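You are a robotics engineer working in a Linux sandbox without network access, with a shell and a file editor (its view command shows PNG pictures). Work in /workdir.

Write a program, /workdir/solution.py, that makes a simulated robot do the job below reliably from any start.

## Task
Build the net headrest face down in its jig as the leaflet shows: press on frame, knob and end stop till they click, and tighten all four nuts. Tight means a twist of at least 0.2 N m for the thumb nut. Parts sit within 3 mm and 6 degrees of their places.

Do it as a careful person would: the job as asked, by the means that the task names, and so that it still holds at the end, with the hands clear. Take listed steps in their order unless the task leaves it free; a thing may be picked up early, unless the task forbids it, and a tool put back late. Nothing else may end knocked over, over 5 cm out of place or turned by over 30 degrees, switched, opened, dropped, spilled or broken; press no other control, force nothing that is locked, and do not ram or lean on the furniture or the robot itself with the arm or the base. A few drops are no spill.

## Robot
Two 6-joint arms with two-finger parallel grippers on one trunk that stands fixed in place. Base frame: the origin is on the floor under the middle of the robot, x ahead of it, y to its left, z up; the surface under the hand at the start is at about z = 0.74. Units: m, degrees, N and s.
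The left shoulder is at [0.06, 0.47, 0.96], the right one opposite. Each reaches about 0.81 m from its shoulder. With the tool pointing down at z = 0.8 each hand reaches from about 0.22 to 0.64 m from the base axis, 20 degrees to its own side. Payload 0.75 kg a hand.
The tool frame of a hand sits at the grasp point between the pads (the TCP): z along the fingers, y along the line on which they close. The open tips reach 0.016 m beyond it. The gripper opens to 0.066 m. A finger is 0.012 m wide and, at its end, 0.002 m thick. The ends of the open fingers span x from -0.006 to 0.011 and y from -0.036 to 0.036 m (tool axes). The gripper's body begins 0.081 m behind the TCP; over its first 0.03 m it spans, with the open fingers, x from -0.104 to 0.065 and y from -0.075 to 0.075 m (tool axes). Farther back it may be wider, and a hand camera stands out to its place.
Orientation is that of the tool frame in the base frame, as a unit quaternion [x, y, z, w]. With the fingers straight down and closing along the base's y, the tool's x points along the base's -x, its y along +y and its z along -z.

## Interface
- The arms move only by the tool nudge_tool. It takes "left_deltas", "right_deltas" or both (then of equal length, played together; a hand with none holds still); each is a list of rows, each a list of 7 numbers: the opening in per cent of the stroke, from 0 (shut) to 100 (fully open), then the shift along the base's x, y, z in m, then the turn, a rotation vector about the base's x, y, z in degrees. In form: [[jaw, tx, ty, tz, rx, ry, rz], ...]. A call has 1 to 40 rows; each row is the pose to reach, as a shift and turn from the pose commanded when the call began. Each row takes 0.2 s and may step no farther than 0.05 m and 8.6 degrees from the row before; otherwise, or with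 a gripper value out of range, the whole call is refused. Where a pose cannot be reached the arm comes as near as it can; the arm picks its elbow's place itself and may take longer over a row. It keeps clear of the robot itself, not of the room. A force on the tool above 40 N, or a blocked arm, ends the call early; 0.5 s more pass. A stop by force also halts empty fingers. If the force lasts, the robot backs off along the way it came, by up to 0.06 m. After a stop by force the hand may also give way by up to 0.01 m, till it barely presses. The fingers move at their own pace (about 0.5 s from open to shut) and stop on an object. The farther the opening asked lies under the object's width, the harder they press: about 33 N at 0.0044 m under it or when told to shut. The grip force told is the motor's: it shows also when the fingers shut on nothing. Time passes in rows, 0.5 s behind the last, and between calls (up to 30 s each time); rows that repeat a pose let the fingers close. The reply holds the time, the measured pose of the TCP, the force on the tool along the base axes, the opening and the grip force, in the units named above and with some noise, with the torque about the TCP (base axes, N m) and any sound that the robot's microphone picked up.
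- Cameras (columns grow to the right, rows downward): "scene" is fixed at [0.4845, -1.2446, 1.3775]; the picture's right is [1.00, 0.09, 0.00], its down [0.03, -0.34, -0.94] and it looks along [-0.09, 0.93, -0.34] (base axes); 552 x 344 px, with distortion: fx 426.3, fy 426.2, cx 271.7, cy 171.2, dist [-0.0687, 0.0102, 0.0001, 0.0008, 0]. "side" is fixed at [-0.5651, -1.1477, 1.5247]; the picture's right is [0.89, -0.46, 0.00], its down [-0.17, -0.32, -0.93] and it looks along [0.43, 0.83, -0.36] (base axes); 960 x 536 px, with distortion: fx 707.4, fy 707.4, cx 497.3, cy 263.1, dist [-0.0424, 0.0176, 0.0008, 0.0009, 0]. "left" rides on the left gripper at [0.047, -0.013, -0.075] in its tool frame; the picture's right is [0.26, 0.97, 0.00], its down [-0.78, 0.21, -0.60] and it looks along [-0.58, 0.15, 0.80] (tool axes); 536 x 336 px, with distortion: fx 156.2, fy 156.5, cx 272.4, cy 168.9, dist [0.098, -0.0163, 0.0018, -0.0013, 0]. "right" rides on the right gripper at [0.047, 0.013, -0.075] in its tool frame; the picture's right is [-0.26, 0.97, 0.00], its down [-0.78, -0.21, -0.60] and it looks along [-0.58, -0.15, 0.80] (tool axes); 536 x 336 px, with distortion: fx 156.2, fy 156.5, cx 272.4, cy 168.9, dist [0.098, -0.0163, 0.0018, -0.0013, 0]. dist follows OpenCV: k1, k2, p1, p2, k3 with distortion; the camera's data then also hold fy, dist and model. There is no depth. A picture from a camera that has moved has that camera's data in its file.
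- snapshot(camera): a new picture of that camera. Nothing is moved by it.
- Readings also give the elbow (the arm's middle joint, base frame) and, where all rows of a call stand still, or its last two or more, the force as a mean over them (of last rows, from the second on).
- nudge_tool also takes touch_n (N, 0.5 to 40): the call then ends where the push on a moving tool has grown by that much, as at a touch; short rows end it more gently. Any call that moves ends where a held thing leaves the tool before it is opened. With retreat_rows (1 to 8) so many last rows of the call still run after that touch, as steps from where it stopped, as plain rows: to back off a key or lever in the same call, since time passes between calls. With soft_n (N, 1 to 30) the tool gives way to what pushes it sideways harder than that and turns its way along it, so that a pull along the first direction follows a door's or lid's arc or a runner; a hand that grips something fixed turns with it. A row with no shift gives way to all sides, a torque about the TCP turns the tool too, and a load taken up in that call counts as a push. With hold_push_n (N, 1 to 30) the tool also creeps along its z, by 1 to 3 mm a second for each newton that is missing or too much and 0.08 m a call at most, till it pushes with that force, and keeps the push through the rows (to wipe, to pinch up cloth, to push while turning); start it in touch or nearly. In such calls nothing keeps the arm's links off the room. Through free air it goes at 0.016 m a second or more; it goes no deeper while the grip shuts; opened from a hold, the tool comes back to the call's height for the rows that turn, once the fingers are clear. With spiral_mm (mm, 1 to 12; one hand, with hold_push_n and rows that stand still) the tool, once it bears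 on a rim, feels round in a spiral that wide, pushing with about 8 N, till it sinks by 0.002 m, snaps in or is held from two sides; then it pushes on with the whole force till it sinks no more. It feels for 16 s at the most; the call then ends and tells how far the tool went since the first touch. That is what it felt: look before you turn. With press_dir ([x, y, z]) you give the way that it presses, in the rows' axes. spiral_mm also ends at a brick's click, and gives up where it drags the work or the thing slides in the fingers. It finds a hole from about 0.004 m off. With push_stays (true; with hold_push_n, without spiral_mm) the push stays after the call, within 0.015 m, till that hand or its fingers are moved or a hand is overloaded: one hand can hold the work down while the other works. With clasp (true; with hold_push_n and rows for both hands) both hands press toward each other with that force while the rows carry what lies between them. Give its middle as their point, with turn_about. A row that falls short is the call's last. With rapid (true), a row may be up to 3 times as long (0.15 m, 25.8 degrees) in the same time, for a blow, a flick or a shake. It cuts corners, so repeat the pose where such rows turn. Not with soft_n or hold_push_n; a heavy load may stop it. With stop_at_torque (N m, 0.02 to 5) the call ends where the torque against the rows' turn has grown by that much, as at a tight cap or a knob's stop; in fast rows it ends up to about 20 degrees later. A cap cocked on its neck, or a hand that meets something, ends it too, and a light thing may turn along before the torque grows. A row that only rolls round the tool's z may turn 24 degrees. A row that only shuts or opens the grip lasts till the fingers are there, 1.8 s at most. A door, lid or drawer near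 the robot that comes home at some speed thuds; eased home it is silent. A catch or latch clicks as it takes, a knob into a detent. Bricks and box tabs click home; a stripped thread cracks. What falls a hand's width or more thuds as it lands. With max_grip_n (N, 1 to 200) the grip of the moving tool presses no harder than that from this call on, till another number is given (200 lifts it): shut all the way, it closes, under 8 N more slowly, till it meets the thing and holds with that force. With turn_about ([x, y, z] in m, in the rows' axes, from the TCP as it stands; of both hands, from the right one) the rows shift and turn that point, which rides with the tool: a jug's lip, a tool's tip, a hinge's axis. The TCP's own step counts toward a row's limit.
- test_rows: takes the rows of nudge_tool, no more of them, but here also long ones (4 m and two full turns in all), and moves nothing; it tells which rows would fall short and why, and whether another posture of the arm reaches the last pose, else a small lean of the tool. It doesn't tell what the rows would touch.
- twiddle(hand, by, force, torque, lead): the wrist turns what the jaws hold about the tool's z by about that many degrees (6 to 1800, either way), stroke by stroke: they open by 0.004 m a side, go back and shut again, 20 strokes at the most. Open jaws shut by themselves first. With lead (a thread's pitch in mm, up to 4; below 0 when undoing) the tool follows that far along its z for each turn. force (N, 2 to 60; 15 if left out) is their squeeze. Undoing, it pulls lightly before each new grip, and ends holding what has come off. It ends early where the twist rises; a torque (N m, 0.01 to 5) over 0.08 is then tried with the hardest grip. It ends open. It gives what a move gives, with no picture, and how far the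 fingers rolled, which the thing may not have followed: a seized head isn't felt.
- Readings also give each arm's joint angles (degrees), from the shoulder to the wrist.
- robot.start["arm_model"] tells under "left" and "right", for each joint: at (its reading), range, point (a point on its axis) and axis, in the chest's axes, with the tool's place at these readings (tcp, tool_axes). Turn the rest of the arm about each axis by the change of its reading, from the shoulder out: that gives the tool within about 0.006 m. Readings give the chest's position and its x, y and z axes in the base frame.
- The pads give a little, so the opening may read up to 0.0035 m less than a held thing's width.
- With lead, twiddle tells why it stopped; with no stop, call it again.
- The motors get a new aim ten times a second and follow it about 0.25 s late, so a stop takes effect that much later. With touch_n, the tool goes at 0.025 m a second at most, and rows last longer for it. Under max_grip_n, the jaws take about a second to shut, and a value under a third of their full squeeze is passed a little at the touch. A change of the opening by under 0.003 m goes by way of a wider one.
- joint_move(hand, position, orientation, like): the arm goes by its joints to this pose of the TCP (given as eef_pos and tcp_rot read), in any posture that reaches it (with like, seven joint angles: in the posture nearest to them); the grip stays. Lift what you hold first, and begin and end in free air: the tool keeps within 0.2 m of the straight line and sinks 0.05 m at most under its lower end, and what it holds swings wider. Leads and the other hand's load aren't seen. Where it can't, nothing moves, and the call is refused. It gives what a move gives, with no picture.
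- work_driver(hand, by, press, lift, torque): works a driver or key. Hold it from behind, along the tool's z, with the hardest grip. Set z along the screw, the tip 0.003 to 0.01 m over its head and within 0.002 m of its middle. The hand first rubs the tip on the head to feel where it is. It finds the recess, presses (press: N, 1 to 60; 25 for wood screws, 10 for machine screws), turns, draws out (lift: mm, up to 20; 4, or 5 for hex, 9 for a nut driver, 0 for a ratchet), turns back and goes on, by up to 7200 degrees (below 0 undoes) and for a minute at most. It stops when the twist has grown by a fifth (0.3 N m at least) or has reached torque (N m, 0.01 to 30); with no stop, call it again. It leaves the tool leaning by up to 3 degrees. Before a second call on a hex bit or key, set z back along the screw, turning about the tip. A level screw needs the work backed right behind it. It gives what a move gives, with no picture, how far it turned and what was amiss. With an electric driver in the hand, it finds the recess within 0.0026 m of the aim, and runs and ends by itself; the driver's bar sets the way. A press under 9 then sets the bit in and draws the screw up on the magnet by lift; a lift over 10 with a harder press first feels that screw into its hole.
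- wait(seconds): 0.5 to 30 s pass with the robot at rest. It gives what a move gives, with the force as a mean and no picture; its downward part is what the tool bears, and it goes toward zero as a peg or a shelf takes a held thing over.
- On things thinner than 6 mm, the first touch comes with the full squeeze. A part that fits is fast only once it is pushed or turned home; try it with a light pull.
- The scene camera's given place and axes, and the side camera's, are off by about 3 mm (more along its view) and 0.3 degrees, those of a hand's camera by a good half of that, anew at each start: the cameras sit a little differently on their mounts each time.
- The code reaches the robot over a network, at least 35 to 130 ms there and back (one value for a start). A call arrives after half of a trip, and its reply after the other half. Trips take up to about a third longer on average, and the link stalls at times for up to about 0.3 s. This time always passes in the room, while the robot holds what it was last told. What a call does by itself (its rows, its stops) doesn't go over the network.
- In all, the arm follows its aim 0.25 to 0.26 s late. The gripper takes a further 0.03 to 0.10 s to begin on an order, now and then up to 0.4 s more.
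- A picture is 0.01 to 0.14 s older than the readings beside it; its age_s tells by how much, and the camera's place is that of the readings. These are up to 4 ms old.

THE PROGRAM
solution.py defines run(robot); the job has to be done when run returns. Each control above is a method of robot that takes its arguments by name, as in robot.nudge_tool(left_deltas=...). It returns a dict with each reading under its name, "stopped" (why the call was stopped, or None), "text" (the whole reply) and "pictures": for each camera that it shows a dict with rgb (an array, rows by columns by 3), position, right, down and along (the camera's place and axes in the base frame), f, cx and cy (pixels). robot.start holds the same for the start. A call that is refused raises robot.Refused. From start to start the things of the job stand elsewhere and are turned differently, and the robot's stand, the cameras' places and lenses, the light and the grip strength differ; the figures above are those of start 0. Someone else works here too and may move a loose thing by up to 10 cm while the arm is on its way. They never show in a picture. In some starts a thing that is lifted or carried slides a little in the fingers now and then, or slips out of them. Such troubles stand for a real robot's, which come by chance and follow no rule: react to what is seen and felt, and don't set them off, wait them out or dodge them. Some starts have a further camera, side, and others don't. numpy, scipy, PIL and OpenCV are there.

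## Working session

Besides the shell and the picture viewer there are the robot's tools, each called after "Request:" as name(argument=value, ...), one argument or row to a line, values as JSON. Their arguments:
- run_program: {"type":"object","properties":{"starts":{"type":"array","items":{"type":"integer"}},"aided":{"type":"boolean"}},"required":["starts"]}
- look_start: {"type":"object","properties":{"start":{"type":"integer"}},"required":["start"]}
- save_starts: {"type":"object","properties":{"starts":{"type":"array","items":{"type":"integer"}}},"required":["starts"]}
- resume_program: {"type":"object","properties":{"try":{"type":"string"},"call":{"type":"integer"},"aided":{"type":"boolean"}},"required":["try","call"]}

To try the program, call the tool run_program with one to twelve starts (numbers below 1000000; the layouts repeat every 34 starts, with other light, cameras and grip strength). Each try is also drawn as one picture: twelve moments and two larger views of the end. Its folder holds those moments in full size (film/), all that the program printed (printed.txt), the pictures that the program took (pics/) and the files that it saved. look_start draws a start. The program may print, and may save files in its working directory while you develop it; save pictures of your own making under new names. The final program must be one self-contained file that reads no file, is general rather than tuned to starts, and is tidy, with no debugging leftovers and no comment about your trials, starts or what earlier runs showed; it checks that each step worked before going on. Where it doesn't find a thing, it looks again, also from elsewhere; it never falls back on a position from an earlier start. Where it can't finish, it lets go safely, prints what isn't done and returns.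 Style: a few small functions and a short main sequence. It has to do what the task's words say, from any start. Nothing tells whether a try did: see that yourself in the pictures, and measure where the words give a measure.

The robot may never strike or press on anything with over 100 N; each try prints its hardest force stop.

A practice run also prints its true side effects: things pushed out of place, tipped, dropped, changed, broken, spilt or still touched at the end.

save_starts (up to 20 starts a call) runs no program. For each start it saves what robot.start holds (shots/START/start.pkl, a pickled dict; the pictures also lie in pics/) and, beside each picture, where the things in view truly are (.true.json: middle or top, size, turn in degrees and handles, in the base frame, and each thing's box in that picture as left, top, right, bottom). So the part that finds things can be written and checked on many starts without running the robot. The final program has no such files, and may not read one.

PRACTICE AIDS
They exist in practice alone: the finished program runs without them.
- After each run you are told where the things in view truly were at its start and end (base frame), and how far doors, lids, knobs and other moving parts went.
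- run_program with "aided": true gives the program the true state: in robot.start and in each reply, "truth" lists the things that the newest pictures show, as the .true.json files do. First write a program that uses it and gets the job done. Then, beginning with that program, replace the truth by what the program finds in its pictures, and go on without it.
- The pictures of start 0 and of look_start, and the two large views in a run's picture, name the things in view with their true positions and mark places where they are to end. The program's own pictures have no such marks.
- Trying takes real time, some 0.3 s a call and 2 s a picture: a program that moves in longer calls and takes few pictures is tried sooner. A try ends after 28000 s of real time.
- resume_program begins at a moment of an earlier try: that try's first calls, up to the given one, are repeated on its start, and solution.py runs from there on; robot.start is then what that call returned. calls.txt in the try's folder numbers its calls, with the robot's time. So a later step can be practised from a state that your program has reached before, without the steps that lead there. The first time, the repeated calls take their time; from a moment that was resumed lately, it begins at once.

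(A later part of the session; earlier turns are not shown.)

```bash
cd /workdir/dev; cat src/a_geometry.py src/b_parts.py
```

```text
"""Builds the net headrest in its jig with two arms and their hand cameras.

Lengths are in millimetres and angles in degrees; poses are 4 x 4 matrices in the jig's frame: origin on the table
under the middle of the net panel's place, x away from the robot, z up.
"""
import collections
import contextlib
import functools
import itertools

import cv2
import numpy as np
from scipy.spatial import ConvexHull
from scipy.spatial.transform import Rotation

cv2.setNumThreads(1)

TABLE = 740.0


# ---------------------------------------------------------------- poses

def shift(x=0.0, y=0.0, z=0.0):
    pose = np.zeros(np.broadcast(x, y, z).shape + (4, 4)) + np.eye(4)
    pose[..., 0, 3], pose[..., 1, 3], pose[..., 2, 3] = x, y, z
    return pose


def turn(axis, degrees):
    i, j = {"x": (1, 2), "y": (2, 0), "z": (0, 1)}[axis]
    pose = np.zeros(np.shape(degrees) + (4, 4)) + np.eye(4)
    pose[..., i, i] = pose[..., j, j] = np.cos(np.radians(degrees))
    pose[..., j, i] = np.sin(np.radians(degrees))
    pose[..., i, j] = -pose[..., j, i]
    return pose


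def from_twist(twist):
    pose = shift(*twist[:3])
    pose[:3, :3] = cv2.Rodrigues(np.radians(np.asarray(twist[3:], float)))[0]
    return pose


def to_twist(pose):
    return np.r_[pose[:3, 3], Rotation.from_matrix(pose[:3, :3]).as_rotvec(degrees=True)]


def inv(pose):
    return np.linalg.inv(pose)


def apply(pose, points):
    origin = pose[:3, 3] if pose.ndim == 2 else pose[..., None, :3, 3]
    return np.asarray(points, float) @ np.swapaxes(pose[..., :3, :3], -1, -2) + origin


def unit(vectors):
    return vectors / (np.linalg.norm(vectors, axis=-1, keepdims=True) + 1e-9)


def yaw_of(pose):
    return np.degrees(np.arctan2(-pose[0, 1], pose[1, 1]))


def wrap(degrees):
    return (degrees + 180) % 360 - 180


# ---------------------------------------------------------------- shapes

def outline(x, y, dx, dy, radius):
    """Corners of a rounded rectangle, anticlockwise."""
    steps = int(np.ceil(2 * np.sqrt(radius))) + 1
    corners = []
    for k, (sx, sy) in enumerate(((1, 1), (-1, 1), (-1, -1), (1, -1))):
        angles = np.radians(90 * k + np.linspace(0, 90, steps))
        corners.append(np.c_[x + sx * (dx / 2 - radius) + radius * np.cos(angles),
                             y + sy * (dy / 2 - radius) + radius * np.sin(angles)])
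    corners = np.vstack(corners)
    return corners[np.linalg.norm(corners - np.roll(corners, 1, 0), axis=1) > 0.1]


def outline_distance(points, x, y, dx, dy, radius):
    u = np.abs(points[..., 0] - x) - (dx / 2 - radius)
    v = np.abs(points[..., 1] - y) - (dy / 2 - radius)
    return np.hypot(np.maximum(u, 0), np.maximum(v, 0)) + np.minimum(np.maximum(u, v), 0) - radius


def edge_samples(start, end, first, second, paint):
    """Rows of point, direction, the two faces' normals, length and paint along edges."""
    length = np.linalg.norm(end - start, axis=1)
    count = np.ceil(length / 1.713).astype(int)
    share = np.concatenate([(np.arange(n) + 0.5) / n for n in count])[:, None]
    k = np.repeat(np.arange(len(count)), count)
    return np.c_[start[k] + (end - start)[k] * share, unit(end - start)[k], first[k], second[k],
                 length[k] / count[k], np.full(len(k), paint)]


def swept_edges(corners, profile, paint):
    sides = unit(np.roll(corners, -1, 0) - corners) @ [[0, -1], [1, 0]]
    mitre = sides + np.roll(sides, 1, 0)
    mitre /= (mitre * sides).sum(1, keepdims=True)
    rings = [np.c_[corners - inset * mitre, np.full(len(corners), z)] for z, inset in profile]
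    up = np.tile([0.0, 0.0, 1.0], (len(corners), 1))
    walls = [unit(np.c_[sides * (z1 - z0), up[:, 2] * (i1 - i0)])
             for (z0, i0), (z1, i1) in zip(profile, profile[1:])]
    faces = [np.c_[0.03 * sides, -up[:, 2]]] + walls + [up]
    edges = [(ring, np.roll(ring, -1, 0), faces[k], faces[k + 1]) for k, ring in enumerate(rings)]
    edges += [(rings[k], rings[k + 1], np.roll(wall, 1, 0), wall) for k, wall in enumerate(walls)]
    return edge_samples(*(np.vstack(column) for column in zip(*edges)), paint)


class Solid:
    """A rounded rectangle (x, y, dx, dy, radius), less its holes, swept through (z, inset) levels."""

    def __init__(self, paint, rect, levels, holes=(), frame=None):
        self.paint, self.rect, self.holes = paint, rect, holes
        self.profile = np.array([level if np.ndim(level) else (level, 0) for level in levels], float)
        self.frame = np.eye(4) if frame is None else frame
        self.back = inv(self.frame)
        x, y, dx, dy, _ = rect
        self.low = np.array([x - dx / 2, y - dy / 2, self.profile[0, 0]])
        self.high = np.array([x + dx / 2, y + dy / 2, self.profile[-1, 0]])

    def edges(self):
        bore = [(self.low[2], 0), (self.high[2], 0)]
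        rows = [swept_edges(outline(*self.rect), self.profile, self.paint)]
        rows += [swept_edges(outline(*hole)[::-1], bore, self.paint) for hole in self.holes]
        rows = np.vstack(rows)
        return moved_edges(self.frame, rows[self.own_distance(rows[:, :3]) < 0.3])

    def own_distance(self, points):
        z = points[..., 2]
        side = outline_distance(points, *self.rect) + np.interp(z, *self.profile.T)
        for hole in self.holes:
            side = np.maximum(side, -outline_distance(points, *hole))
        return np.maximum(side, np.maximum(self.low[2] - z, z - self.high[2]))

    def distance(self, points):
        return self.own_distance(apply(self.back, points))

    def hides(self, points, eye):
        points = apply(self.back, points)
        rays = apply(self.back, eye) - points + 1e-9
        a, b = (self.low - points) / rays, (self.high - points) / rays
        enter, leave = np.minimum(a, b).max(1).clip(0), np.maximum(a, b).min(1).clip(None, 1)
        hidden = enter < leave
        if hidden.any():
            along = enter[hidden, None] + (leave - enter)[hidden, None] * np.linspace(0.05, 0.95, 9)
            inside = self.own_distance(points[hidden, None] + rays[hidden, None] * along[..., None])
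            hidden[hidden] = inside.min(1) < -0.2
        return hidden


class Hull(Solid):
    """The convex hull of some corners."""

    def __init__(self, paint, corners):
        self.paint, self.corners, self.back = paint, np.array(corners, float), np.eye(4)
        self.hull = ConvexHull(self.corners)
        self.low, self.high = self.corners.min(0), self.corners.max(0)

    def edges(self):
        normals = self.hull.equations[:, :3]
        pairs = [(*np.delete(self.hull.simplices[a], k), a, b)
                 for (a, k), b in np.ndenumerate(self.hull.neighbors)
                 if a < b and normals[a] @ normals[b] < 0.995]
        start, end, a, b = np.array(pairs).T
        return edge_samples(self.corners[start], self.corners[end], normals[a], normals[b], self.paint)

    def own_distance(self, points):
        return (points @ self.hull.equations[:, :3].T + self.hull.equations[:, 3]).max(-1)


def moved_edges(pose, rows):
    rows = rows.copy()
    rows[:, :12] = (rows[:, :12].reshape(-1, 3) @ pose[:3, :3].T).reshape(-1, 12)
    rows[:, :3] += pose[:3, 3]
    return rows


class Shape:
    """A union of solids, with the edges that can show in a picture."""

    def __init__(self, *solids):
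        self.solids = solids
        self.edges = np.vstack([self.open_edges(solid) for solid in solids])
        self.low, self.high = self.edges[:, :3].min(0), self.edges[:, :3].max(0)

    def open_edges(self, solid):
        rows = solid.edges()
        for other in self.solids:
            if other is not solid:
                point, a, b = rows[:, :3], rows[:, 6:9], rows[:, 9:12]
                beside, across, beyond = (other.distance(point + i * a + j * b) < 0
                                          for i, j in ((0.4, -0.3), (-0.3, 0.4), (0.3, 0.3)))
                buried = (other.distance(point) < -0.3) | (beside & across) | ((beside | across) & ~beyond)
                rows = rows[~buried]
        return rows

    def distance(self, points):
        return np.min([solid.distance(points) for solid in self.solids], axis=0)

    def hides(self, points, eye):
        rays = eye - points + 1e-9
        a, b = (self.low - points) / rays, (self.high - points) / rays
        near = np.minimum(a, b).max(1).clip(0) < np.maximum(a, b).min(1)
        if near.any():
            near[near] = np.any([solid.hides(points[near], eye) for solid in self.solids], axis=0)
        return near


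# ---------------------------------------------------------------- the kit

# How a solid's side and top differ from what lies behind them in a picture.
WOOD, DARK, LIGHT, BLUE, RED, SHADED, WHITE, GREY, YELLOW, ANY, UNSEEN = range(11)
WARMER, YELLOWER, BLUER, REDDER = (1, 0, -1), (0.8, 0.4, -0.9), (-1, 0, 1), (1, -0.5, -0.5)
LIGHTER, DARKER, EITHER = (0.33,) * 3, (-0.33,) * 3, (0, 0, 0)
TINTS = np.array([(WARMER, WARMER), (DARKER, DARKER), (LIGHTER, LIGHTER), (BLUER, BLUER), (REDDER, REDDER),
                  (DARKER, LIGHTER), (EITHER, LIGHTER), (DARKER, EITHER), (YELLOWER, YELLOWER),
                  (EITHER, EITHER), (EITHER, EITHER)])

BOTH = (-1, 1)
ACROSS = turn("x", 90)
HALF_TURN, ROUND = (0, 180), tuple(range(0, 360, 20))


def disc(x, y, diameter):
    return x, y, diameter, diameter, diameter / 2


def mark(paint, rect, z):
    return Solid(paint, rect, (z - 0.05,))


def stud(x, y, foot, top):
    return Solid(ANY, disc(x, y, 5.6), (foot, top - 1.5, (top, 1)))


Look = collections.namedtuple("Look", "height tones marks", defaults=[()])
Look.__doc__ = """The height of what shows of a part from above, the ranges of its lightness, warmth and redness
against the table's, and points that are lighter than they would be with the part turned round."""
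BLACK, STEEL = ((-9, -0.3), (0.02, 0.45), (-0.2, 0.3)), ((-0.5, 0.4), (0.07, 0.45), (-0.2, 0.3))
PALE = (-0.4, 9), (0.1, 0.45), (-0.2, 0.3)
COBALT, SPONGE = ((-0.8, 9), (-9, -0.12), (-9, 9)), ((-0.7, 9), (0.5, 1.05), (-9, -0.2))
ORANGE, SCARLET = ((-9, 9), (0.8, 9), (-0.3, 0.4)), ((-9, 9), (0.6, 9), (0.45, 9))


class Kind:
    """A kind of part, as it stands in the headrest, with its origin in the middle of its underside.

    grips are (x, y, height of the fingertips, top of the gripped faces, direction of closing, width, cost);
    twins are the turns that leave the part looking the same; rest is how it lies on the table.
    """

    def __init__(self, name, look, solids, grips, twins=(0,), count=1, rest=np.eye(4)):
        self.name, self.shape, self.grips = name, Shape(*solids), np.array(grips, float)
        self.look, self.twins, self.count, self.rest = look, twins, count, rest
        self.middle, points = (self.shape.low + self.shape.high) / 2, self.shape.edges[:, :3]
        points = points[np.unique(np.rint(points / 14), axis=0, return_index=True)[1]]
        self.balls = np.c_[points, np.full(len(points), 3.0)]


JIG = Kind("jig", None,
           [Solid(WOOD, (0, 0, 155.2, 295.3, 8), (0, 9.6)),
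            Solid(WOOD, (-124.75, 0, 129.5, 129.3, 8), (0, 9.6)),
            Solid(GREY, (-149.8, 0, 39.6, 103.7, 3), (9.6, 55.8)),
            *[Solid(WHITE, (65.9 * i, 70 * j, 9.1, 29.1, 3), (9.6, 16.6, (18.3, 1.3))) for i in BOTH for j in BOTH],
            *[Solid(WHITE, (0, 135.9 * j, 29.1, 9.1, 3), (9.6, 16.6, (18.3, 1.3))) for j in BOTH],
            *[Solid(ANY, disc(-149.8, 38 * j, 7.7), (55.8, 61.7, (64.5, 1.5))) for j in BOTH]], [])

PANEL = Kind("net panel",
             Look(14, ((-9, -0.35), (-9, 0.45), (-9, 9)), [(x, 83.5 * j, 13) for x in (-36, -28, -20, -12) for j in BOTH]),
             [Solid(DARK, (0, 0, 120, 260, 35.5), (0, 16), [(0, 0, 89.4, 229.3, 22.5)]),
              Solid(UNSEEN, (0, 0, 100, 240, 26), (-0.5, 3)),
              *[Solid(SHADED, disc(0, 122.2 * j, 6.5), (16, 21.3, (23.3, 1))) for j in BOTH],
              *[Solid(LIGHT, (-27.1, 83.5 * j, 35.6, 3.5, 0), (11, 13)) for j in BOTH],
              *[Solid(LIGHT, (-11.05, 75.4 * j, 3.5, 16.2, 0), (11, 13)) for j in BOTH]],
             [(52.4 * i, y, 5, 16, 90, 15.3, (y / 24) ** 2) for i in BOTH for y in range(-60, 61, 20)]
             + [(x, 122.3 * j, 10.5, 16, 0, 15.3, 12) for j in BOTH for x in (-12, 12)])
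CUSHION = Kind("cushion", Look(18, SPONGE), [Solid(YELLOW, (0, 0, 28, 160, 4.2), (0, 18.1, (22, 3.9)))],
               [(0, y, 8, 18.5, 90, 28, abs(y) / 30) for y in (-50, -25, 0, 25, 50)], HALF_TURN)
FRAME = Kind("frame", Look(12, BLACK),
             [Solid(DARK, (0, 0, 123.2, 263.5, 38), (0, 14.3), [(18, 0, 52.3, 225, 18.4)]),
              *[Solid(SHADED, (x, y, dx + 5, dy + 5, 0), (14.3, 22.4), [(x, y, dx, dy, 0)])
                for x, y, dx, dy in ((-42.1, 40.2, 25.2, 17.2), (-42.1, -40.2, 25.2, 17.2), (-21.3, 0, 15.2, 25.2))],
              *[Solid(SHADED, disc(-42.1, 64.3 * j, 17.4), (14.3, 31.7)) for j in BOTH],
              *[stud(-42.1, 64.3 * j, 31.7, 58) for j in BOTH]],
             [(-34.9, y, 3, 14.3, 90, 53.5, (y / 20) ** 2) for y in range(-60, 61, 15)]
             + [(-21.3, 0, 15.8, 22.4, 0, 30.2, 9)])
TILT_PAWL = Kind("tilt pawl", Look(10, ORANGE), [Solid(RED, (0, 0, 14, 24, 1.8), (0, 13.4))],
                 [(0, 0, 5, 13, 0, 24, 0), (0, 0, 5, 13, 90, 14, 0.3)], HALF_TURN)
LINER = Kind("liner", Look(12, PALE), [Solid(WHITE, (0, 7.8, 24, 15.6, 0), (-7.9, 7.9), [disc(0, 16, 12)], ACROSS)],
             [(0, 0, 5.5, 15.6, 90, 24, 0), (0, 0, 4.5, 11, 0, 16, 1.5)], HALF_TURN, 2)
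SADDLE = Kind("saddle", Look(22, BLACK),
              [Solid(DARK, (0, 0, 43.8, 108, 6), (0, 8)),
               *[Solid(DARK, (0, y * j, 43.8, 24, radius), (8, top)) for j in BOTH
                 for y, radius, top in ((42, 6, 36), (34.6, 0, 36), (20.3, 0, 20))],
               *[stud(0, 40 * j, 36, 61) for j in BOTH]],
              [(0, y * j, z, top, 90, 44, cost) for j in BOTH for y, z, top, cost in ((15, 8, 20, 0), (31, 21, 36, 0.7))],
              HALF_TURN)
LIFT_PAWL = Kind("lift pawl", Look(9, COBALT),
                 [Solid(BLUE, (0, 0, 60, 15.9, 0), (0, 11.3)),
                  *[Solid(BLUE, (30.55 * i, 0, 13.9, 25.8, 2.8), (0, 11.3)) for i in BOTH]],
                 [(0, 0, 5, 11.3, 0, 16, 1)] + [(31 * i, 0, 2.5, 11.3, 0, 26, 0) for i in BOTH], HALF_TURN)
POST = Kind("post", Look(25, STEEL),
            [Solid(ANY, (-95.5, 0, 195, 44, 5), (30, 44.2, (46, 1.8))),
             Solid(ANY, disc(0, 12, 11.6), (-50, 50), frame=ACROSS),
             Solid(DARK, disc(0, 12, 24), (-22, 22), frame=ACROSS),
             Hull(ANY, [(x, 22 * j, z) for j in BOTH for x, z in ((2, 44), (8, 12), (-10, 13), (-35, 30), (-35, 44))]),
             *[Solid(SHADED, disc(x, 0, 8), (46, 52, (54, 1))) for x in (-50, -178)],
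             *[mark(LIGHT, (x, 0, 1.8, 32, 0), 46) for x in (-65, -115, -165)]],
            [(x, 0, 32.5, 44.5, 0, 44, abs(x + 72) / 12) for x in (-72, -62, -50)],
            rest=shift(z=12) @ turn("y", -8.9) @ shift(z=-12))
CLAMP = Kind("clamp", Look(11, PALE, [(x, y, 13) for x in BOTH for y in (-13, -11)]),
             [Solid(ANY, (0, 0, 26, 45, 5), (0, 11, (12.9, 2))), mark(ANY, (0, 0, 23, 42, 3.5), 13),
              *[mark(DARK, disc(0, 12, 6.6), 13)] * 4],
             [(0, 7, 2.5, 11.5, 90, 26, 0), (0, 0, 2.5, 11.5, 0, 45, 1)], count=2)
COVER = Kind("cover", Look(9, BLACK),
             [Solid(DARK, (0, 0, 44.2, 108, 6), (0, 9.2, (11.9, 2.7))),
              *[mark(DARK, disc(0, 40 * j, 7), 11.9) for j in BOTH]],
             [(0, y, 2.5, 9.5, 90, 44, abs(y) / 25) for y in (-25, 0, 25)], HALF_TURN)
NUT = Kind("thumb nut", Look(11, COBALT),
           [Solid(BLUE, disc(0, 0, 25.1), ((0, 2), 3, 12.5, (14, 1.5))), mark(WOOD, disc(0, 0, 9.8), 14)],
           [(0, 0, 3.5, 12.5, 0, 26, 0)], ROUND, 4)
END_STOP = Kind("end stop", Look(11, SCARLET), [Solid(RED, disc(0, 0, 22), (0, 12.3, (13.8, 1.5)))],
                [(0, 0, 3.5, 12.3, 0, 22, 0)], ROUND)
KNOB = Kind("knob", Look(25, PALE),
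            [Solid(ANY, disc(0, 0, 19.5), (0, 20)), Solid(ANY, disc(0, 0, 27.5), (20, 25.8, (28, 2.2)))],
            [(0, 0, 17, 25.8, 0, 28, 0)], ROUND)
KINDS = (PANEL, FRAME, POST, SADDLE, COVER, CUSHION, LIFT_PAWL, TILT_PAWL, END_STOP, NUT, CLAMP, KNOB, LINER)


class Seat:
    """Where a part goes on its base, how far above that it first meets its guides and where it is let go."""

    def __init__(self, kind, base, pose, entry, sunk=0.0):
        self.kind, self.base, self.pose, self.entry, self.sunk = kind, base, pose, entry, sunk

    def place(self):
        """The part's pose in the finished headrest."""
        return self.pose if self.base is JIG else seat_of(self.base).place() @ self.pose


def seat_of(kind):
    return next(seat for seat in SEATS if seat.kind is kind)


SEATS = [Seat(PANEL, JIG, shift(0, 0, 10), 9),
         Seat(CUSHION, PANEL, shift(-28.7, 0, 2.3), 13.7, 6),
         Seat(FRAME, PANEL, shift(0, 0, 16), 9),
         Seat(TILT_PAWL, FRAME, shift(-21.3, 0, 17.3), 5.2, 1.8),
         *[Seat(LINER, FRAME, shift(-42.1, 40.1 * j, 17.3), 5.2, 1.8) for j in BOTH],
         Seat(SADDLE, JIG, shift(-149.8, 0, 56.3), 7.5),
         Seat(LIFT_PAWL, SADDLE, shift(0, 0, 8), 12),
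         Seat(POST, FRAME, shift(-42.1, 0, 20.2), 16),
         *[Seat(CLAMP, FRAME, shift(-42.1, 52.3 * j, 33) @ turn("z", 90 - 90 * j), 25) for j in BOTH],
         Seat(COVER, SADDLE, shift(0, 0, 36.7), 24.3),
         *[Seat(NUT, FRAME, shift(-42.1, 64.3 * j, 46), 12, 5) for j in BOTH],
         *[Seat(NUT, SADDLE, shift(0, 40 * j, 49), 12, 5) for j in BOTH],
         Seat(END_STOP, POST, shift(-178, 0, 46), 8),
         Seat(KNOB, POST, shift(-50, 0, 46), 8)]

# The part of the table that the post will overhang.
OVERHANG = Shape(Solid(UNSEEN, (-195, 0, 130, 130, 30), (0, 30)))

# Room to keep out of: round the leaflet (from the middle of its lower edge) and round the robot's own stand (base frame).
LEAFLET = Shape(Hull(UNSEEN, [(x, 225 * j, z) for j in BOTH for x, z in ((-6, 0), (88, 270), (250, 0), (250, 270))]))
STAND = Shape(Solid(UNSEEN, (0, 0, 350, 1500, 0), (700, 840)))

# One finger and its knuckle in the tool's frame, with y counted from the fingertip's inner face.
FINGER = np.array([(8.9, 0, 16), (0, 0, 16), (9, 1.2, 16), (0, 1.2, 16),
                   (21, 4, -40), (20.7, 24.5, -40), (-19, 4.5, -45), (-19, 25, -45)])
KNUCKLE = np.array([(x, y, z) for y in (5, 33) for x, z in
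                    ((22, -39), (28.5, -48), (29.5, -54), (20, -66), (-19, -45), (-19, -85), (10, -85))])
PAD, TIPS = (1.5, 0, 12.0), np.array([(-5.5, 0, 16), (9.5, 0, 16)])


def gripper_balls(opening):
    """Balls (x, y, z, radius) that fill the fingers and the hand."""
    balls = [(x, y, -96, 15) for x in (-8, 10) for y in range(-60, 61, 20)]
    balls += [(54, 12, -84, 13), (54, -12, -84, 13), (35, 0, -94, 13), (-80, 0, -120, 22), (-50, 0, -120, 25),
              (0, 0, -125, 32), (0, 0, -160, 30), (0, 0, -200, 35)]
    balls += [(x, y, z, 8) for x, z in ((-98, -103), (-104, -115)) for y in (-15, 0, 15)]
    for back in (0.8, 4, 8, 13, 19, 26, 35, 45, 56, 70, 86):
        inner, outer = min(0.08 * back, 5), min(1.5 + 0.45 * back, 33)
        radius = (outer - inner) / 2
        low, high = np.clip(-0.5 - 0.31 * back, -19, -5.5) + radius, min(9 + 0.24 * back, 29) - radius
        balls += [(x, j * (opening / 2 + inner + radius), 16 - back, radius)
                  for x in np.linspace(low, high, 3) for j in BOTH]
    return np.array(balls, float)
```

```bash
cd /workdir/dev; cat src/c_vision.py src/d_kinematics.py src/e_arm.py
```

```text
# ---------------------------------------------------------------- pictures

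class View:
    """A hand camera's picture, the camera's pose and the pixels that the fingers leave free."""

    def __init__(self, picture, pose):
        self.rgb = np.asarray(picture["rgb"], np.float32)
        self.focal = np.array([picture["f"], picture.get("fy", picture["f"])])
        self.centre = np.array([picture["cx"], picture["cy"]])
        self.lens = np.array(picture.get("dist", np.zeros(5)), float)
        self.pose = pose
        self.free = np.zeros(self.rgb.shape[:2], np.uint8)
        self.free[4:-3, 3:-3] = 1

    def project(self, points):
        seen = apply(inv(self.pose), points)
        depth = np.maximum(seen[..., 2], 1e-3)
        x, y = seen[..., 0] / depth, seen[..., 1] / depth
        r2 = np.minimum(x * x + y * y, 5.0)
        k1, k2, p1, p2 = self.lens[:4]
        gain = 1 + k1 * r2 + k2 * r2 * r2 + 2 * (p1 * y + p2 * x).clip(-0.02, 0.02)
        return np.stack([x * gain + p2 * r2, y * gain + p1 * r2], -1).clip(-9, 9) * self.focal + self.centre

    def colours(self, pixels):
        return cv2.remap(self.rgb, pixels.astype(np.float32), None, cv2.INTER_LINEAR,
                         borderMode=cv2.BORDER_REPLICATE)

    def table_colour(self):
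        colours = self.rgb[self.free > 0]
        red, green, blue = colours.T
        bluish = (blue - red > 0.04 * (blue + red + 20)) & (blue > green) & (red > 0.3 * np.percentile(red, 95))
        return np.median(colours[bluish] if bluish.any() else colours, axis=0)

    def shows(self, pixels):
        rows, columns = self.free.shape
        pixels = np.rint(pixels).astype(int)
        return self.free[pixels[..., 1].clip(0, rows - 1), pixels[..., 0].clip(0, columns - 1)] > 0

    def cover(self, points, margin=5):
        polygon = cv2.convexHull(np.rint(self.project(points)).astype(np.int32))
        cv2.fillConvexPoly(self.free, polygon, 0)
        cv2.polylines(self.free, [polygon], True, 0, margin)

    def outlines(self, bodies, others=()):
        """The edge samples of (shape, pose) bodies that should show in this picture."""
        eye, rows = self.pose[:3, 3], []
        for shape, pose in bodies:
            rays = unit(apply(inv(pose), eye) - shape.edges[:, :3])
            first, second = (rays * shape.edges[:, 6:9]).sum(1), (rays * shape.edges[:, 9:12]).sum(1)
            lighter = (shape.edges[:, 6:9] - shape.edges[:, 9:12]) @ pose[2, :3]
            crease = (first > 0.15) & (second > 0.15) & (np.abs(lighter) > 0.55)
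            edges = shape.edges.copy()
            edges[crease & (lighter > 0), 6:9] *= -1
            edges[crease & (lighter < 0), 9:12] *= -1
            edges[crease, 13] = LIGHT
            edges[first < 0, 6:12] = np.roll(edges[first < 0, 6:12], 3, axis=1)
            rows.append(moved_edges(pose, edges[((first * second < 0) | crease) & (shape.edges[:, 13] != UNSEEN)]))
        rows = np.vstack(rows)
        rows = rows[self.shows(self.project(rows[:, :3]))]
        for shape, pose in [*bodies, *others]:
            back = inv(pose)
            rows = rows[~shape.hides(apply(back, rows[:, :3]), apply(back, eye))]
        return rows


class Edges:
    """What a picture shows across each sample of an expected outline."""

    def __init__(self, view, rows, reach):
        self.view, self.points, self.reach = view, rows[:, :3], reach
        self.pixels = view.project(self.points)
        along = view.project(self.points + 0.1 * rows[:, 3:6]) - self.pixels
        outward = view.project(self.points + 0.1 * (rows[:, 6:9] + rows[:, 9:12])) - self.pixels
        self.weight = np.minimum(np.linalg.norm(along, axis=1) * 10 * rows[:, 12] / 3, 1)
        along = unit(along)
        self.normal = along @ [[0, -1], [1, 0]]
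        self.normal *= np.sign((self.normal * outward).sum(1, keepdims=True))
        steps = np.arange(-reach - 2, reach + 3)
        line = self.pixels[:, None] + steps[:, None] * self.normal[:, None]
        colour = sum(view.colours(line + k * along[:, None]) for k in (-1, 0, 1)) / 3
        change = colour[:, 2:] - colour[:, :-2]
        slope = np.linalg.norm(change, axis=2)
        before, here, after = slope[:, :-2], slope[:, 1:-1], slope[:, 2:]
        peak = (here > before) & (here >= after) & view.shows(line[:, 2:-2])
        self.offset = steps[2:-2] + peak * 0.5 * (after - before) / (np.abs(2 * here - before - after) + 1e-6)
        relative = (change / (colour[:, 2:] + colour[:, :-2] + 30))[:, 1:-1]
        tint = TINTS[rows[:, 13].astype(int), (rows[:, 8] > 0.5).astype(int)]
        contrast = np.where(tint.any(1, keepdims=True), -(relative * tint[:, None]).sum(2),
                            np.abs(relative).max(2)).clip(0)
        self.strength = peak * contrast ** 2 / (cv2.dilate(peak * contrast, np.ones((1, 7))) ** 2 + 0.03 ** 2)
        self.inside = colour[:, reach]

    def jacobian(self, pivot):
        local = apply(inv(pivot), self.points)
        moved = np.stack([apply(pivot @ from_twist(0.02 * step), local) for step in np.eye(6)])
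        return ((self.view.project(moved) - self.pixels) * self.normal).sum(2).T / 0.02

    def match(self, expected, blur):
        """For each sample, how well an edge lies near the expected offset, and where."""
        votes = self.strength * np.exp(-0.5 * ((self.offset - expected[:, None]) / blur) ** 2)
        total = votes.sum(1)
        return total, (votes * self.offset).sum(1) / (total + 1e-9)

    def best_guess(self, jacobian, spread):
        guesses = GUESSES @ spread.T
        response = cv2.GaussianBlur(self.strength, (11, 1), 1 + self.reach / 12) * (2.5 + self.reach / 5)
        response = np.pad(np.minimum(response, 1), ((0, 0), (1, 1)))
        some = slice(None, None, 1 + len(response) // 300)
        index = (jacobian[some] @ guesses.T + self.reach + 1.5).clip(0, 2 * self.reach + 2).astype(int)
        score = self.weight[some] @ np.take_along_axis(response[some], index, 1) / self.weight[some].sum()
        return guesses[np.argmax(score - 0.004 * (GUESSES ** 2).sum(1))]


GUESSES = np.random.default_rng(0).normal(size=(1500, 6)) * np.linspace(0, 1.1, 1500)[:, None] ** 0.5


def fit(view, bodies, pivot, doubt, others=(), reach=8):
    """Moves bodies together, by about doubt round pivot, till their outlines lie on the picture's edges.

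    Returns the move, the share of the outlines that was found, and the information gained at pivot.
    """
    doubt = np.diag(np.square(doubt)) if np.ndim(doubt) == 1 else doubt
    prior, twist, move = inv(doubt), np.zeros(6), np.eye(4)
    for stage, blurs in enumerate(((1 + reach / 6,) * 3 + (1.5, 1.5), (1.5, 1.2, 1, 0.8), (0.8, 0.7, 0.7))):
        rows = view.outlines([(shape, move @ pose) for shape, pose in bodies], others)
        if len(rows) < 6:
            return np.eye(4), 0.0, np.zeros((6, 6))
        edges = Edges(view, rows, (reach, min(reach, 5), 3)[stage])
        jacobian = edges.jacobian(move @ pivot)
        step = np.zeros(6) if stage else edges.best_guess(jacobian, np.linalg.cholesky(doubt))
        for blur in blurs:
            found, offset = edges.match(jacobian @ step, blur)
            weight = edges.weight * found / (found + 0.2) / blur ** 2
            weight /= 1 + weight.sum() / 300
            information = jacobian.T @ (jacobian * weight[:, None])
            step = np.linalg.solve(information + prior, jacobian.T @ (weight * offset) - prior @ twist)
        twist = to_twist(from_twist(twist) @ from_twist(step))
        move = pivot @ from_twist(twist) @ inv(pivot)
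    return move, np.average(np.minimum(found, 1), weights=edges.weight + 1e-9), information


# ---------------------------------------------------------------- kinematics

SHOULDERS = {"left": shift(60, 470, 960), "right": shift(60, -470, 960)}
SENSES = {"left": np.array([-1, 1, 1, -1, 1, -1]), "right": np.ones(6)}
MOUNTS = {"left": from_twist([47.14, -12.52, -75, -31.18, -24.0, 72.39]),
          "right": from_twist([47.14, 12.52, -75, -25.7, -33.41, 100.83])}
ELBOW, FOREARM, TOOL = (59.55, 0, 300.0), 300.0, 199.8
AXES = (2, 1, 1, 2, 1, 2)
LOWEST, HIGHEST = np.array([-120, -60, 25, -140, 12, -172]), np.array([120, 68, 160, 140, 122, 172])


def links(hand, joints):
    """The poses of the six links; the last is the tool's."""
    steps = (SHOULDERS[hand], np.eye(4), shift(*ELBOW), shift(z=FOREARM), np.eye(4), shift(z=TOOL))
    pose, poses = np.eye(4), []
    for step, axis, angle in zip(steps, AXES, joints):
        pose = pose @ step @ turn("xyz"[axis], angle)
        poses.append(pose)
    return np.array(poses)


def joints_for(hand, tools):
    """Joint angles for tool poses in the base frame; beyond its reach the arm is stretched toward them."""
    x, y, z = np.moveaxis(tools[..., :3, 3] - TOOL * tools[..., :3, 2] - SHOULDERS[hand][:3, 3], -1, 0)
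    upper, crank = np.linalg.norm(ELBOW), np.arctan2(ELBOW[0], ELBOW[2])
    bend = np.arccos(np.clip((x * x + y * y + z * z - upper ** 2 - FOREARM ** 2) / (2 * upper * FOREARM), -1, 1))
    lean = np.arctan2(np.hypot(x, y), z) - np.arctan2(FOREARM * np.sin(bend), upper + FOREARM * np.cos(bend))
    arm = np.degrees([np.arctan2(y, x), lean - crank, bend + crank])
    rest = turn("y", -arm[1] - arm[2]) @ turn("z", -arm[0]) @ tools
    wrist = np.degrees([np.arctan2(rest[..., 1, 2], rest[..., 0, 2]), np.arccos(rest[..., 2, 2].clip(-1, 1)),
                        np.arctan2(rest[..., 2, 1], -rest[..., 2, 0])])
    return np.stack([*arm, *wrist], -1)


def joint_room(joints):
    """How far the joints are from the nearest end of their useful ranges."""
    return np.minimum(joints - LOWEST, HIGHEST - joints).min(-1)


def turn_slopes(poses, axes, frame):
    """How frame moves, in its own axes, for a degree round an axis of each pose."""
    seen = inv(frame) @ poses
    axes = seen[range(len(axes)), :3, axes]
    return np.c_[np.radians(np.cross(seen[:, :3, 3], axes)), axes].T


def weight_torques(poses):
    """Roughly the torque, in N m, that the arm's weight puts on each joint."""
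    torques = np.zeros(6)
    for mass, link, centre in ((0.8, 1, (20, 0, 200)), (0.75, 2, (0, 0, 190)), (1.0, 5, (5, 0, -110))):
        lever = apply(poses[link], centre) - poses[:, :3, 3]
        axes = poses[range(6), :3, AXES]
        torques[:link + 1] += (0.0098 * mass * (lever[:, 0] * axes[:, 1] - lever[:, 1] * axes[:, 0]))[:link + 1]
    return torques


class Calibration:
    """The jig's place and each arm's joint offsets, sag and camera seat, from sightings of the jig."""

    ARM_GUESS = np.r_[np.zeros(6), 0, 0.03, 0.1, 0.2, 0, 0, np.zeros(6)]
    ARM_SPREAD = np.r_[1, 1, 0.7, 3, 2, 3, 0.01, 0.08, 0.1, 0.3, 0.3, 0.01, 1.2, 1.2, 1.2, 0.2, 0.2, 0.2]
    PLAY = np.array([0.3, 0.3, 0.3, 0.06, 0.06, 0.06])
    SLOTS = {"left": slice(3, 21), "right": slice(21, 39)}

    def __init__(self):
        self.guess = np.r_[550, 0, 0, self.ARM_GUESS, self.ARM_GUESS]
        self.spread = np.r_[30, 30, 0.1, self.ARM_SPREAD, self.ARM_SPREAD]
        self.values, self.covariance = self.guess.copy(), np.diag(self.spread ** 2)
        self.sightings = []

    def jig(self):
        return shift(*self.values[:2], TABLE) @ turn("z", self.values[2])

    def move_jig(self, by):
        self.guess[:2] += by
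        self.values[:2] += by

    def deviation(self, hand, joints):
        values = self.values[self.SLOTS[hand]]
        return values[:6] + values[6:12] * weight_torques(links(hand, joints))

    def tool(self, hand, joints):
        return inv(self.jig()) @ links(hand, joints + self.deviation(hand, joints))[-1]

    def joints(self, hand, tool):
        joints = joints_for(hand, self.jig() @ tool)
        return joints - self.deviation(hand, joints - self.deviation(hand, joints))

    def room(self, hand, tools):
        return joint_room(joints_for(hand, self.jig() @ tools) - self.values[self.SLOTS[hand]][:6])

    def mount(self, hand):
        return MOUNTS[hand] @ from_twist(self.values[self.SLOTS[hand]][12:])

    def camera(self, hand, joints):
        """The camera's pose, and how it moves against the jig with each of the values."""
        poses = links(hand, joints + self.deviation(hand, joints))
        camera = poses[-1] @ self.mount(hand)
        turns = turn_slopes(np.vstack([poses, [self.jig()]]), AXES + (2,), camera)
        slopes = np.zeros((6, len(self.values)))
        slopes[:3, :2], slopes[:, 2] = -camera[:2, :3].T, -turns[:, 6]
        slopes[:, self.SLOTS[hand]] = np.c_[turns[:, :6], turns[:, :6] * weight_torques(poses), np.eye(6)]
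        return inv(self.jig()) @ camera, slopes

    def doubt(self, hand, joints):
        """Covariance of the camera's pose against the jig."""
        slopes = self.camera(hand, joints)[1]
        return slopes @ self.covariance @ slopes.T + np.diag(self.PLAY ** 2)

    def learn(self, hand, joints, camera, information):
        weight = inv(inv(information + 1e-6 * np.eye(6)) + np.diag(self.PLAY ** 2))
        self.sightings.append((hand, joints, camera, weight))
        for _ in range(3 if len(self.sightings) < 12 else 1):
            matrix, vector = np.diag(self.spread ** -2), (self.guess - self.values) / self.spread ** 2
            for hand, joints, seen, weight in self.sightings:
                camera, slopes = self.camera(hand, joints)
                error = to_twist(inv(camera) @ seen)
                pull = slopes.T @ weight / (1 + error @ weight @ error / 20)
                matrix, vector = matrix + pull @ slopes, vector + pull @ error
            self.covariance = inv(matrix)
            self.values = self.values + self.covariance @ vector


# ---------------------------------------------------------------- arms

STROKE = 66.3
PARKED = np.array([0.0, -35, 125, 0, 80, 0])
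LIMITS = LOWEST - [0, 0, 8, 9, 5, 2.5], HIGHEST + [0, 1.5, 9, 9, 3.5, 2.5]


class Trouble(Exception):
    """A step that didn't work."""


def told_camera(picture):
    pose = shift(*np.multiply(picture["position"], 1000))
    pose[:3, :3] = np.transpose([picture["right"], picture["down"], picture["along"]])
    return pose


def offset(start, end):
    """The shift and the turn, along fixed axes, that lead from one pose to another."""
    return np.r_[(end - start)[:3, 3], to_twist(end @ inv(start))[3:]]


def between(start, end, shares):
    way = offset(start, end)
    poses = np.array([from_twist(share * way) @ start for share in shares])
    poses[:, :3, 3] = start[:3, 3] + np.outer(shares, way[:3])
    return poses


def steps_to(start, end, length, angle=8.0):
    way = offset(start, end)
    count = 1 + int(max(np.linalg.norm(way[:3]) / length, np.linalg.norm(way[3:]) / angle))
    return between(start, end, np.arange(1, count + 1) / count)


class Arm:
    """An arm whose commands lead its soft joints by their sag and friction."""

    SAG = np.array([(0.015, -0.09, -0.145, 0.01, -0.035, 0), (0, -0.125, -0.07, -0.1, -0.23, 0)])
    FRICTION = np.array([(0.135, 0.17, 0.415, 0.14, 0.185, 0.095), (0, 0.075, -0.01, 0, -0.05, 0)])

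    def __init__(self, robot, hand, calibration):
        self.robot, self.hand, self.calibration = robot, hand, calibration
        self.held, self.grip, self.jaws, self.trim = None, None, STROKE, np.zeros(6)
        self.clicks = 0
        self.read(robot.start)
        camera, tool = told_camera(self.picture()), links(hand, self.joints)[-1]
        self.camera_shift = shift(*(tool @ MOUNTS[hand] - camera)[:3, 3])
        self.camera_seat = inv(self.camera_shift @ camera) @ tool
        self.take_aim()

    def read(self, reply):
        joints = np.delete(reply[f"{self.hand}_joint angles"], 2) * SENSES[self.hand]
        told = shift(*np.multiply(reply[f"{self.hand}_eef_pos"], 1000))
        told[:3, :3] = Rotation.from_quat(reply[f"{self.hand}_tcp_rot"]).as_matrix()
        poses = links(self.hand, joints)
        slopes = turn_slopes(poses, AXES, poses[-1])
        self.set_joints(joints + np.linalg.solve(slopes.T @ slopes + np.eye(6),
                                                 slopes.T @ to_twist(inv(poses[-1]) @ told)))
        self.opening, self.reply = 1000 * reply[f"{self.hand}_width"], reply
        self.clicks += "snap" in reply["text"]

    def set_joints(self, joints):
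        self.joints = joints
        if self.held:
            self.held.pose = self.tool() @ inv(self.grip)

    def tool(self):
        return self.calibration.tool(self.hand, self.joints)

    def picture(self):
        return self.robot.snapshot(camera=self.hand)["pictures"][self.hand]

    def view(self):
        picture = self.picture()
        self.set_joints(joints_for(self.hand, self.camera_shift @ told_camera(picture) @ self.camera_seat))
        view = View(picture, self.tool() @ self.calibration.mount(self.hand))
        for points, side in itertools.product((FINGER, KNUCKLE), BOTH):
            view.cover(apply(self.tool(), (points + [0, self.opening / 2, 0]) * [1, side, 1]))
        return view

    def command(self, joints, sense):
        """The pose to ask for so that the joints, turning in the given senses, come to these angles."""
        torques = weight_torques(links(self.hand, joints))
        lead = self.SAG[0] + self.SAG[1] * torques + sense * (self.FRICTION[0] + self.FRICTION[1] * abs(torques))
        joints = joints + lead + self.trim
        return links(self.hand, joints.clip(*LIMITS))[-1]

    def take_aim(self):
        """Makes the commanded pose a known one, without going anywhere."""
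        self.aim = self.command(self.joints, 0)
        self.read(self.robot.joint_move(
            hand=self.hand, position=(self.aim[:3, 3] / 1000).tolist(), like=self.reply[f"{self.hand}_joint angles"],
            orientation=Rotation.from_matrix(self.aim[:3, :3]).as_quat().tolist()))

    def send(self, aims, **options):
        aims = np.vstack([steps_to(a, b, 49, 8.5) for a, b in zip([self.aim, *aims], aims)])
        for first in range(0, len(aims), 40):
            rows = [[min(100 * self.jaws / STROKE, 100), *offset(self.aim, aim) / [1000, 1000, 1000, 1, 1, 1]]
                    for aim in aims[first:first + 40]]
            self.read(self.robot.nudge_tool(**{f"{self.hand}_deltas": np.array(rows).tolist()}, **options))
            self.aim = aims[first + len(rows) - 1]
            if self.reply["stopped"] or "out of reach" in self.reply["text"]:
                why = self.reply["stopped"]
                self.take_aim()
                if options:
                    return False
                raise Trouble(f"the {self.hand} arm was held up ({why})")
        return True

    def follow(self, path, learn=False, **options):
        """Runs through joint postures, easing in to the last; learn trims later commands by what it is missed by."""
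        sense, aims = np.zeros(6), [self.aim]
        for before, joints in zip([self.joints, *path], path):
            sense = (sense + (joints - before) / 0.06).clip(-1, 1)
            aims.append(self.command(joints, sense))
        arrived = self.send([*aims[1:-1], *between(*aims[-2:], (0.55, 0.87, 1, 1))], **options)
        if arrived and learn:
            self.trim += 0.4 * (path[-1] - self.joints).clip(-1.5, 1.5)
        return arrived

    def glide(self, *tools, step=12.0, learn=False, **options):
        """Moves the tool along straight lines, by step in each row."""
        poses = np.vstack([steps_to(a, b, step, 7.6) for a, b in zip([self.tool(), *tools], tools)])
        path = np.array([self.calibration.joints(self.hand, pose) for pose in poses])
        if np.abs(path - path.clip(*LIMITS)).max() > 0.3:
            raise Trouble(f"the {self.hand} arm doesn't reach")
        return self.follow(path, learn, **options)

    def press(self, force, rows=5, **options):
        still = [[min(100 * self.jaws / STROKE, 100), 0, 0, 0, 0, 0, 0]] * rows
        self.read(self.robot.nudge_tool(**{f"{self.hand}_deltas": still}, hold_push_n=force, press_dir=[0, 0, -1],
                                        **options))

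    def set_jaws(self, opening):
        self.jaws = opening
        self.send([self.command(self.joints, 0)] * 3)
```

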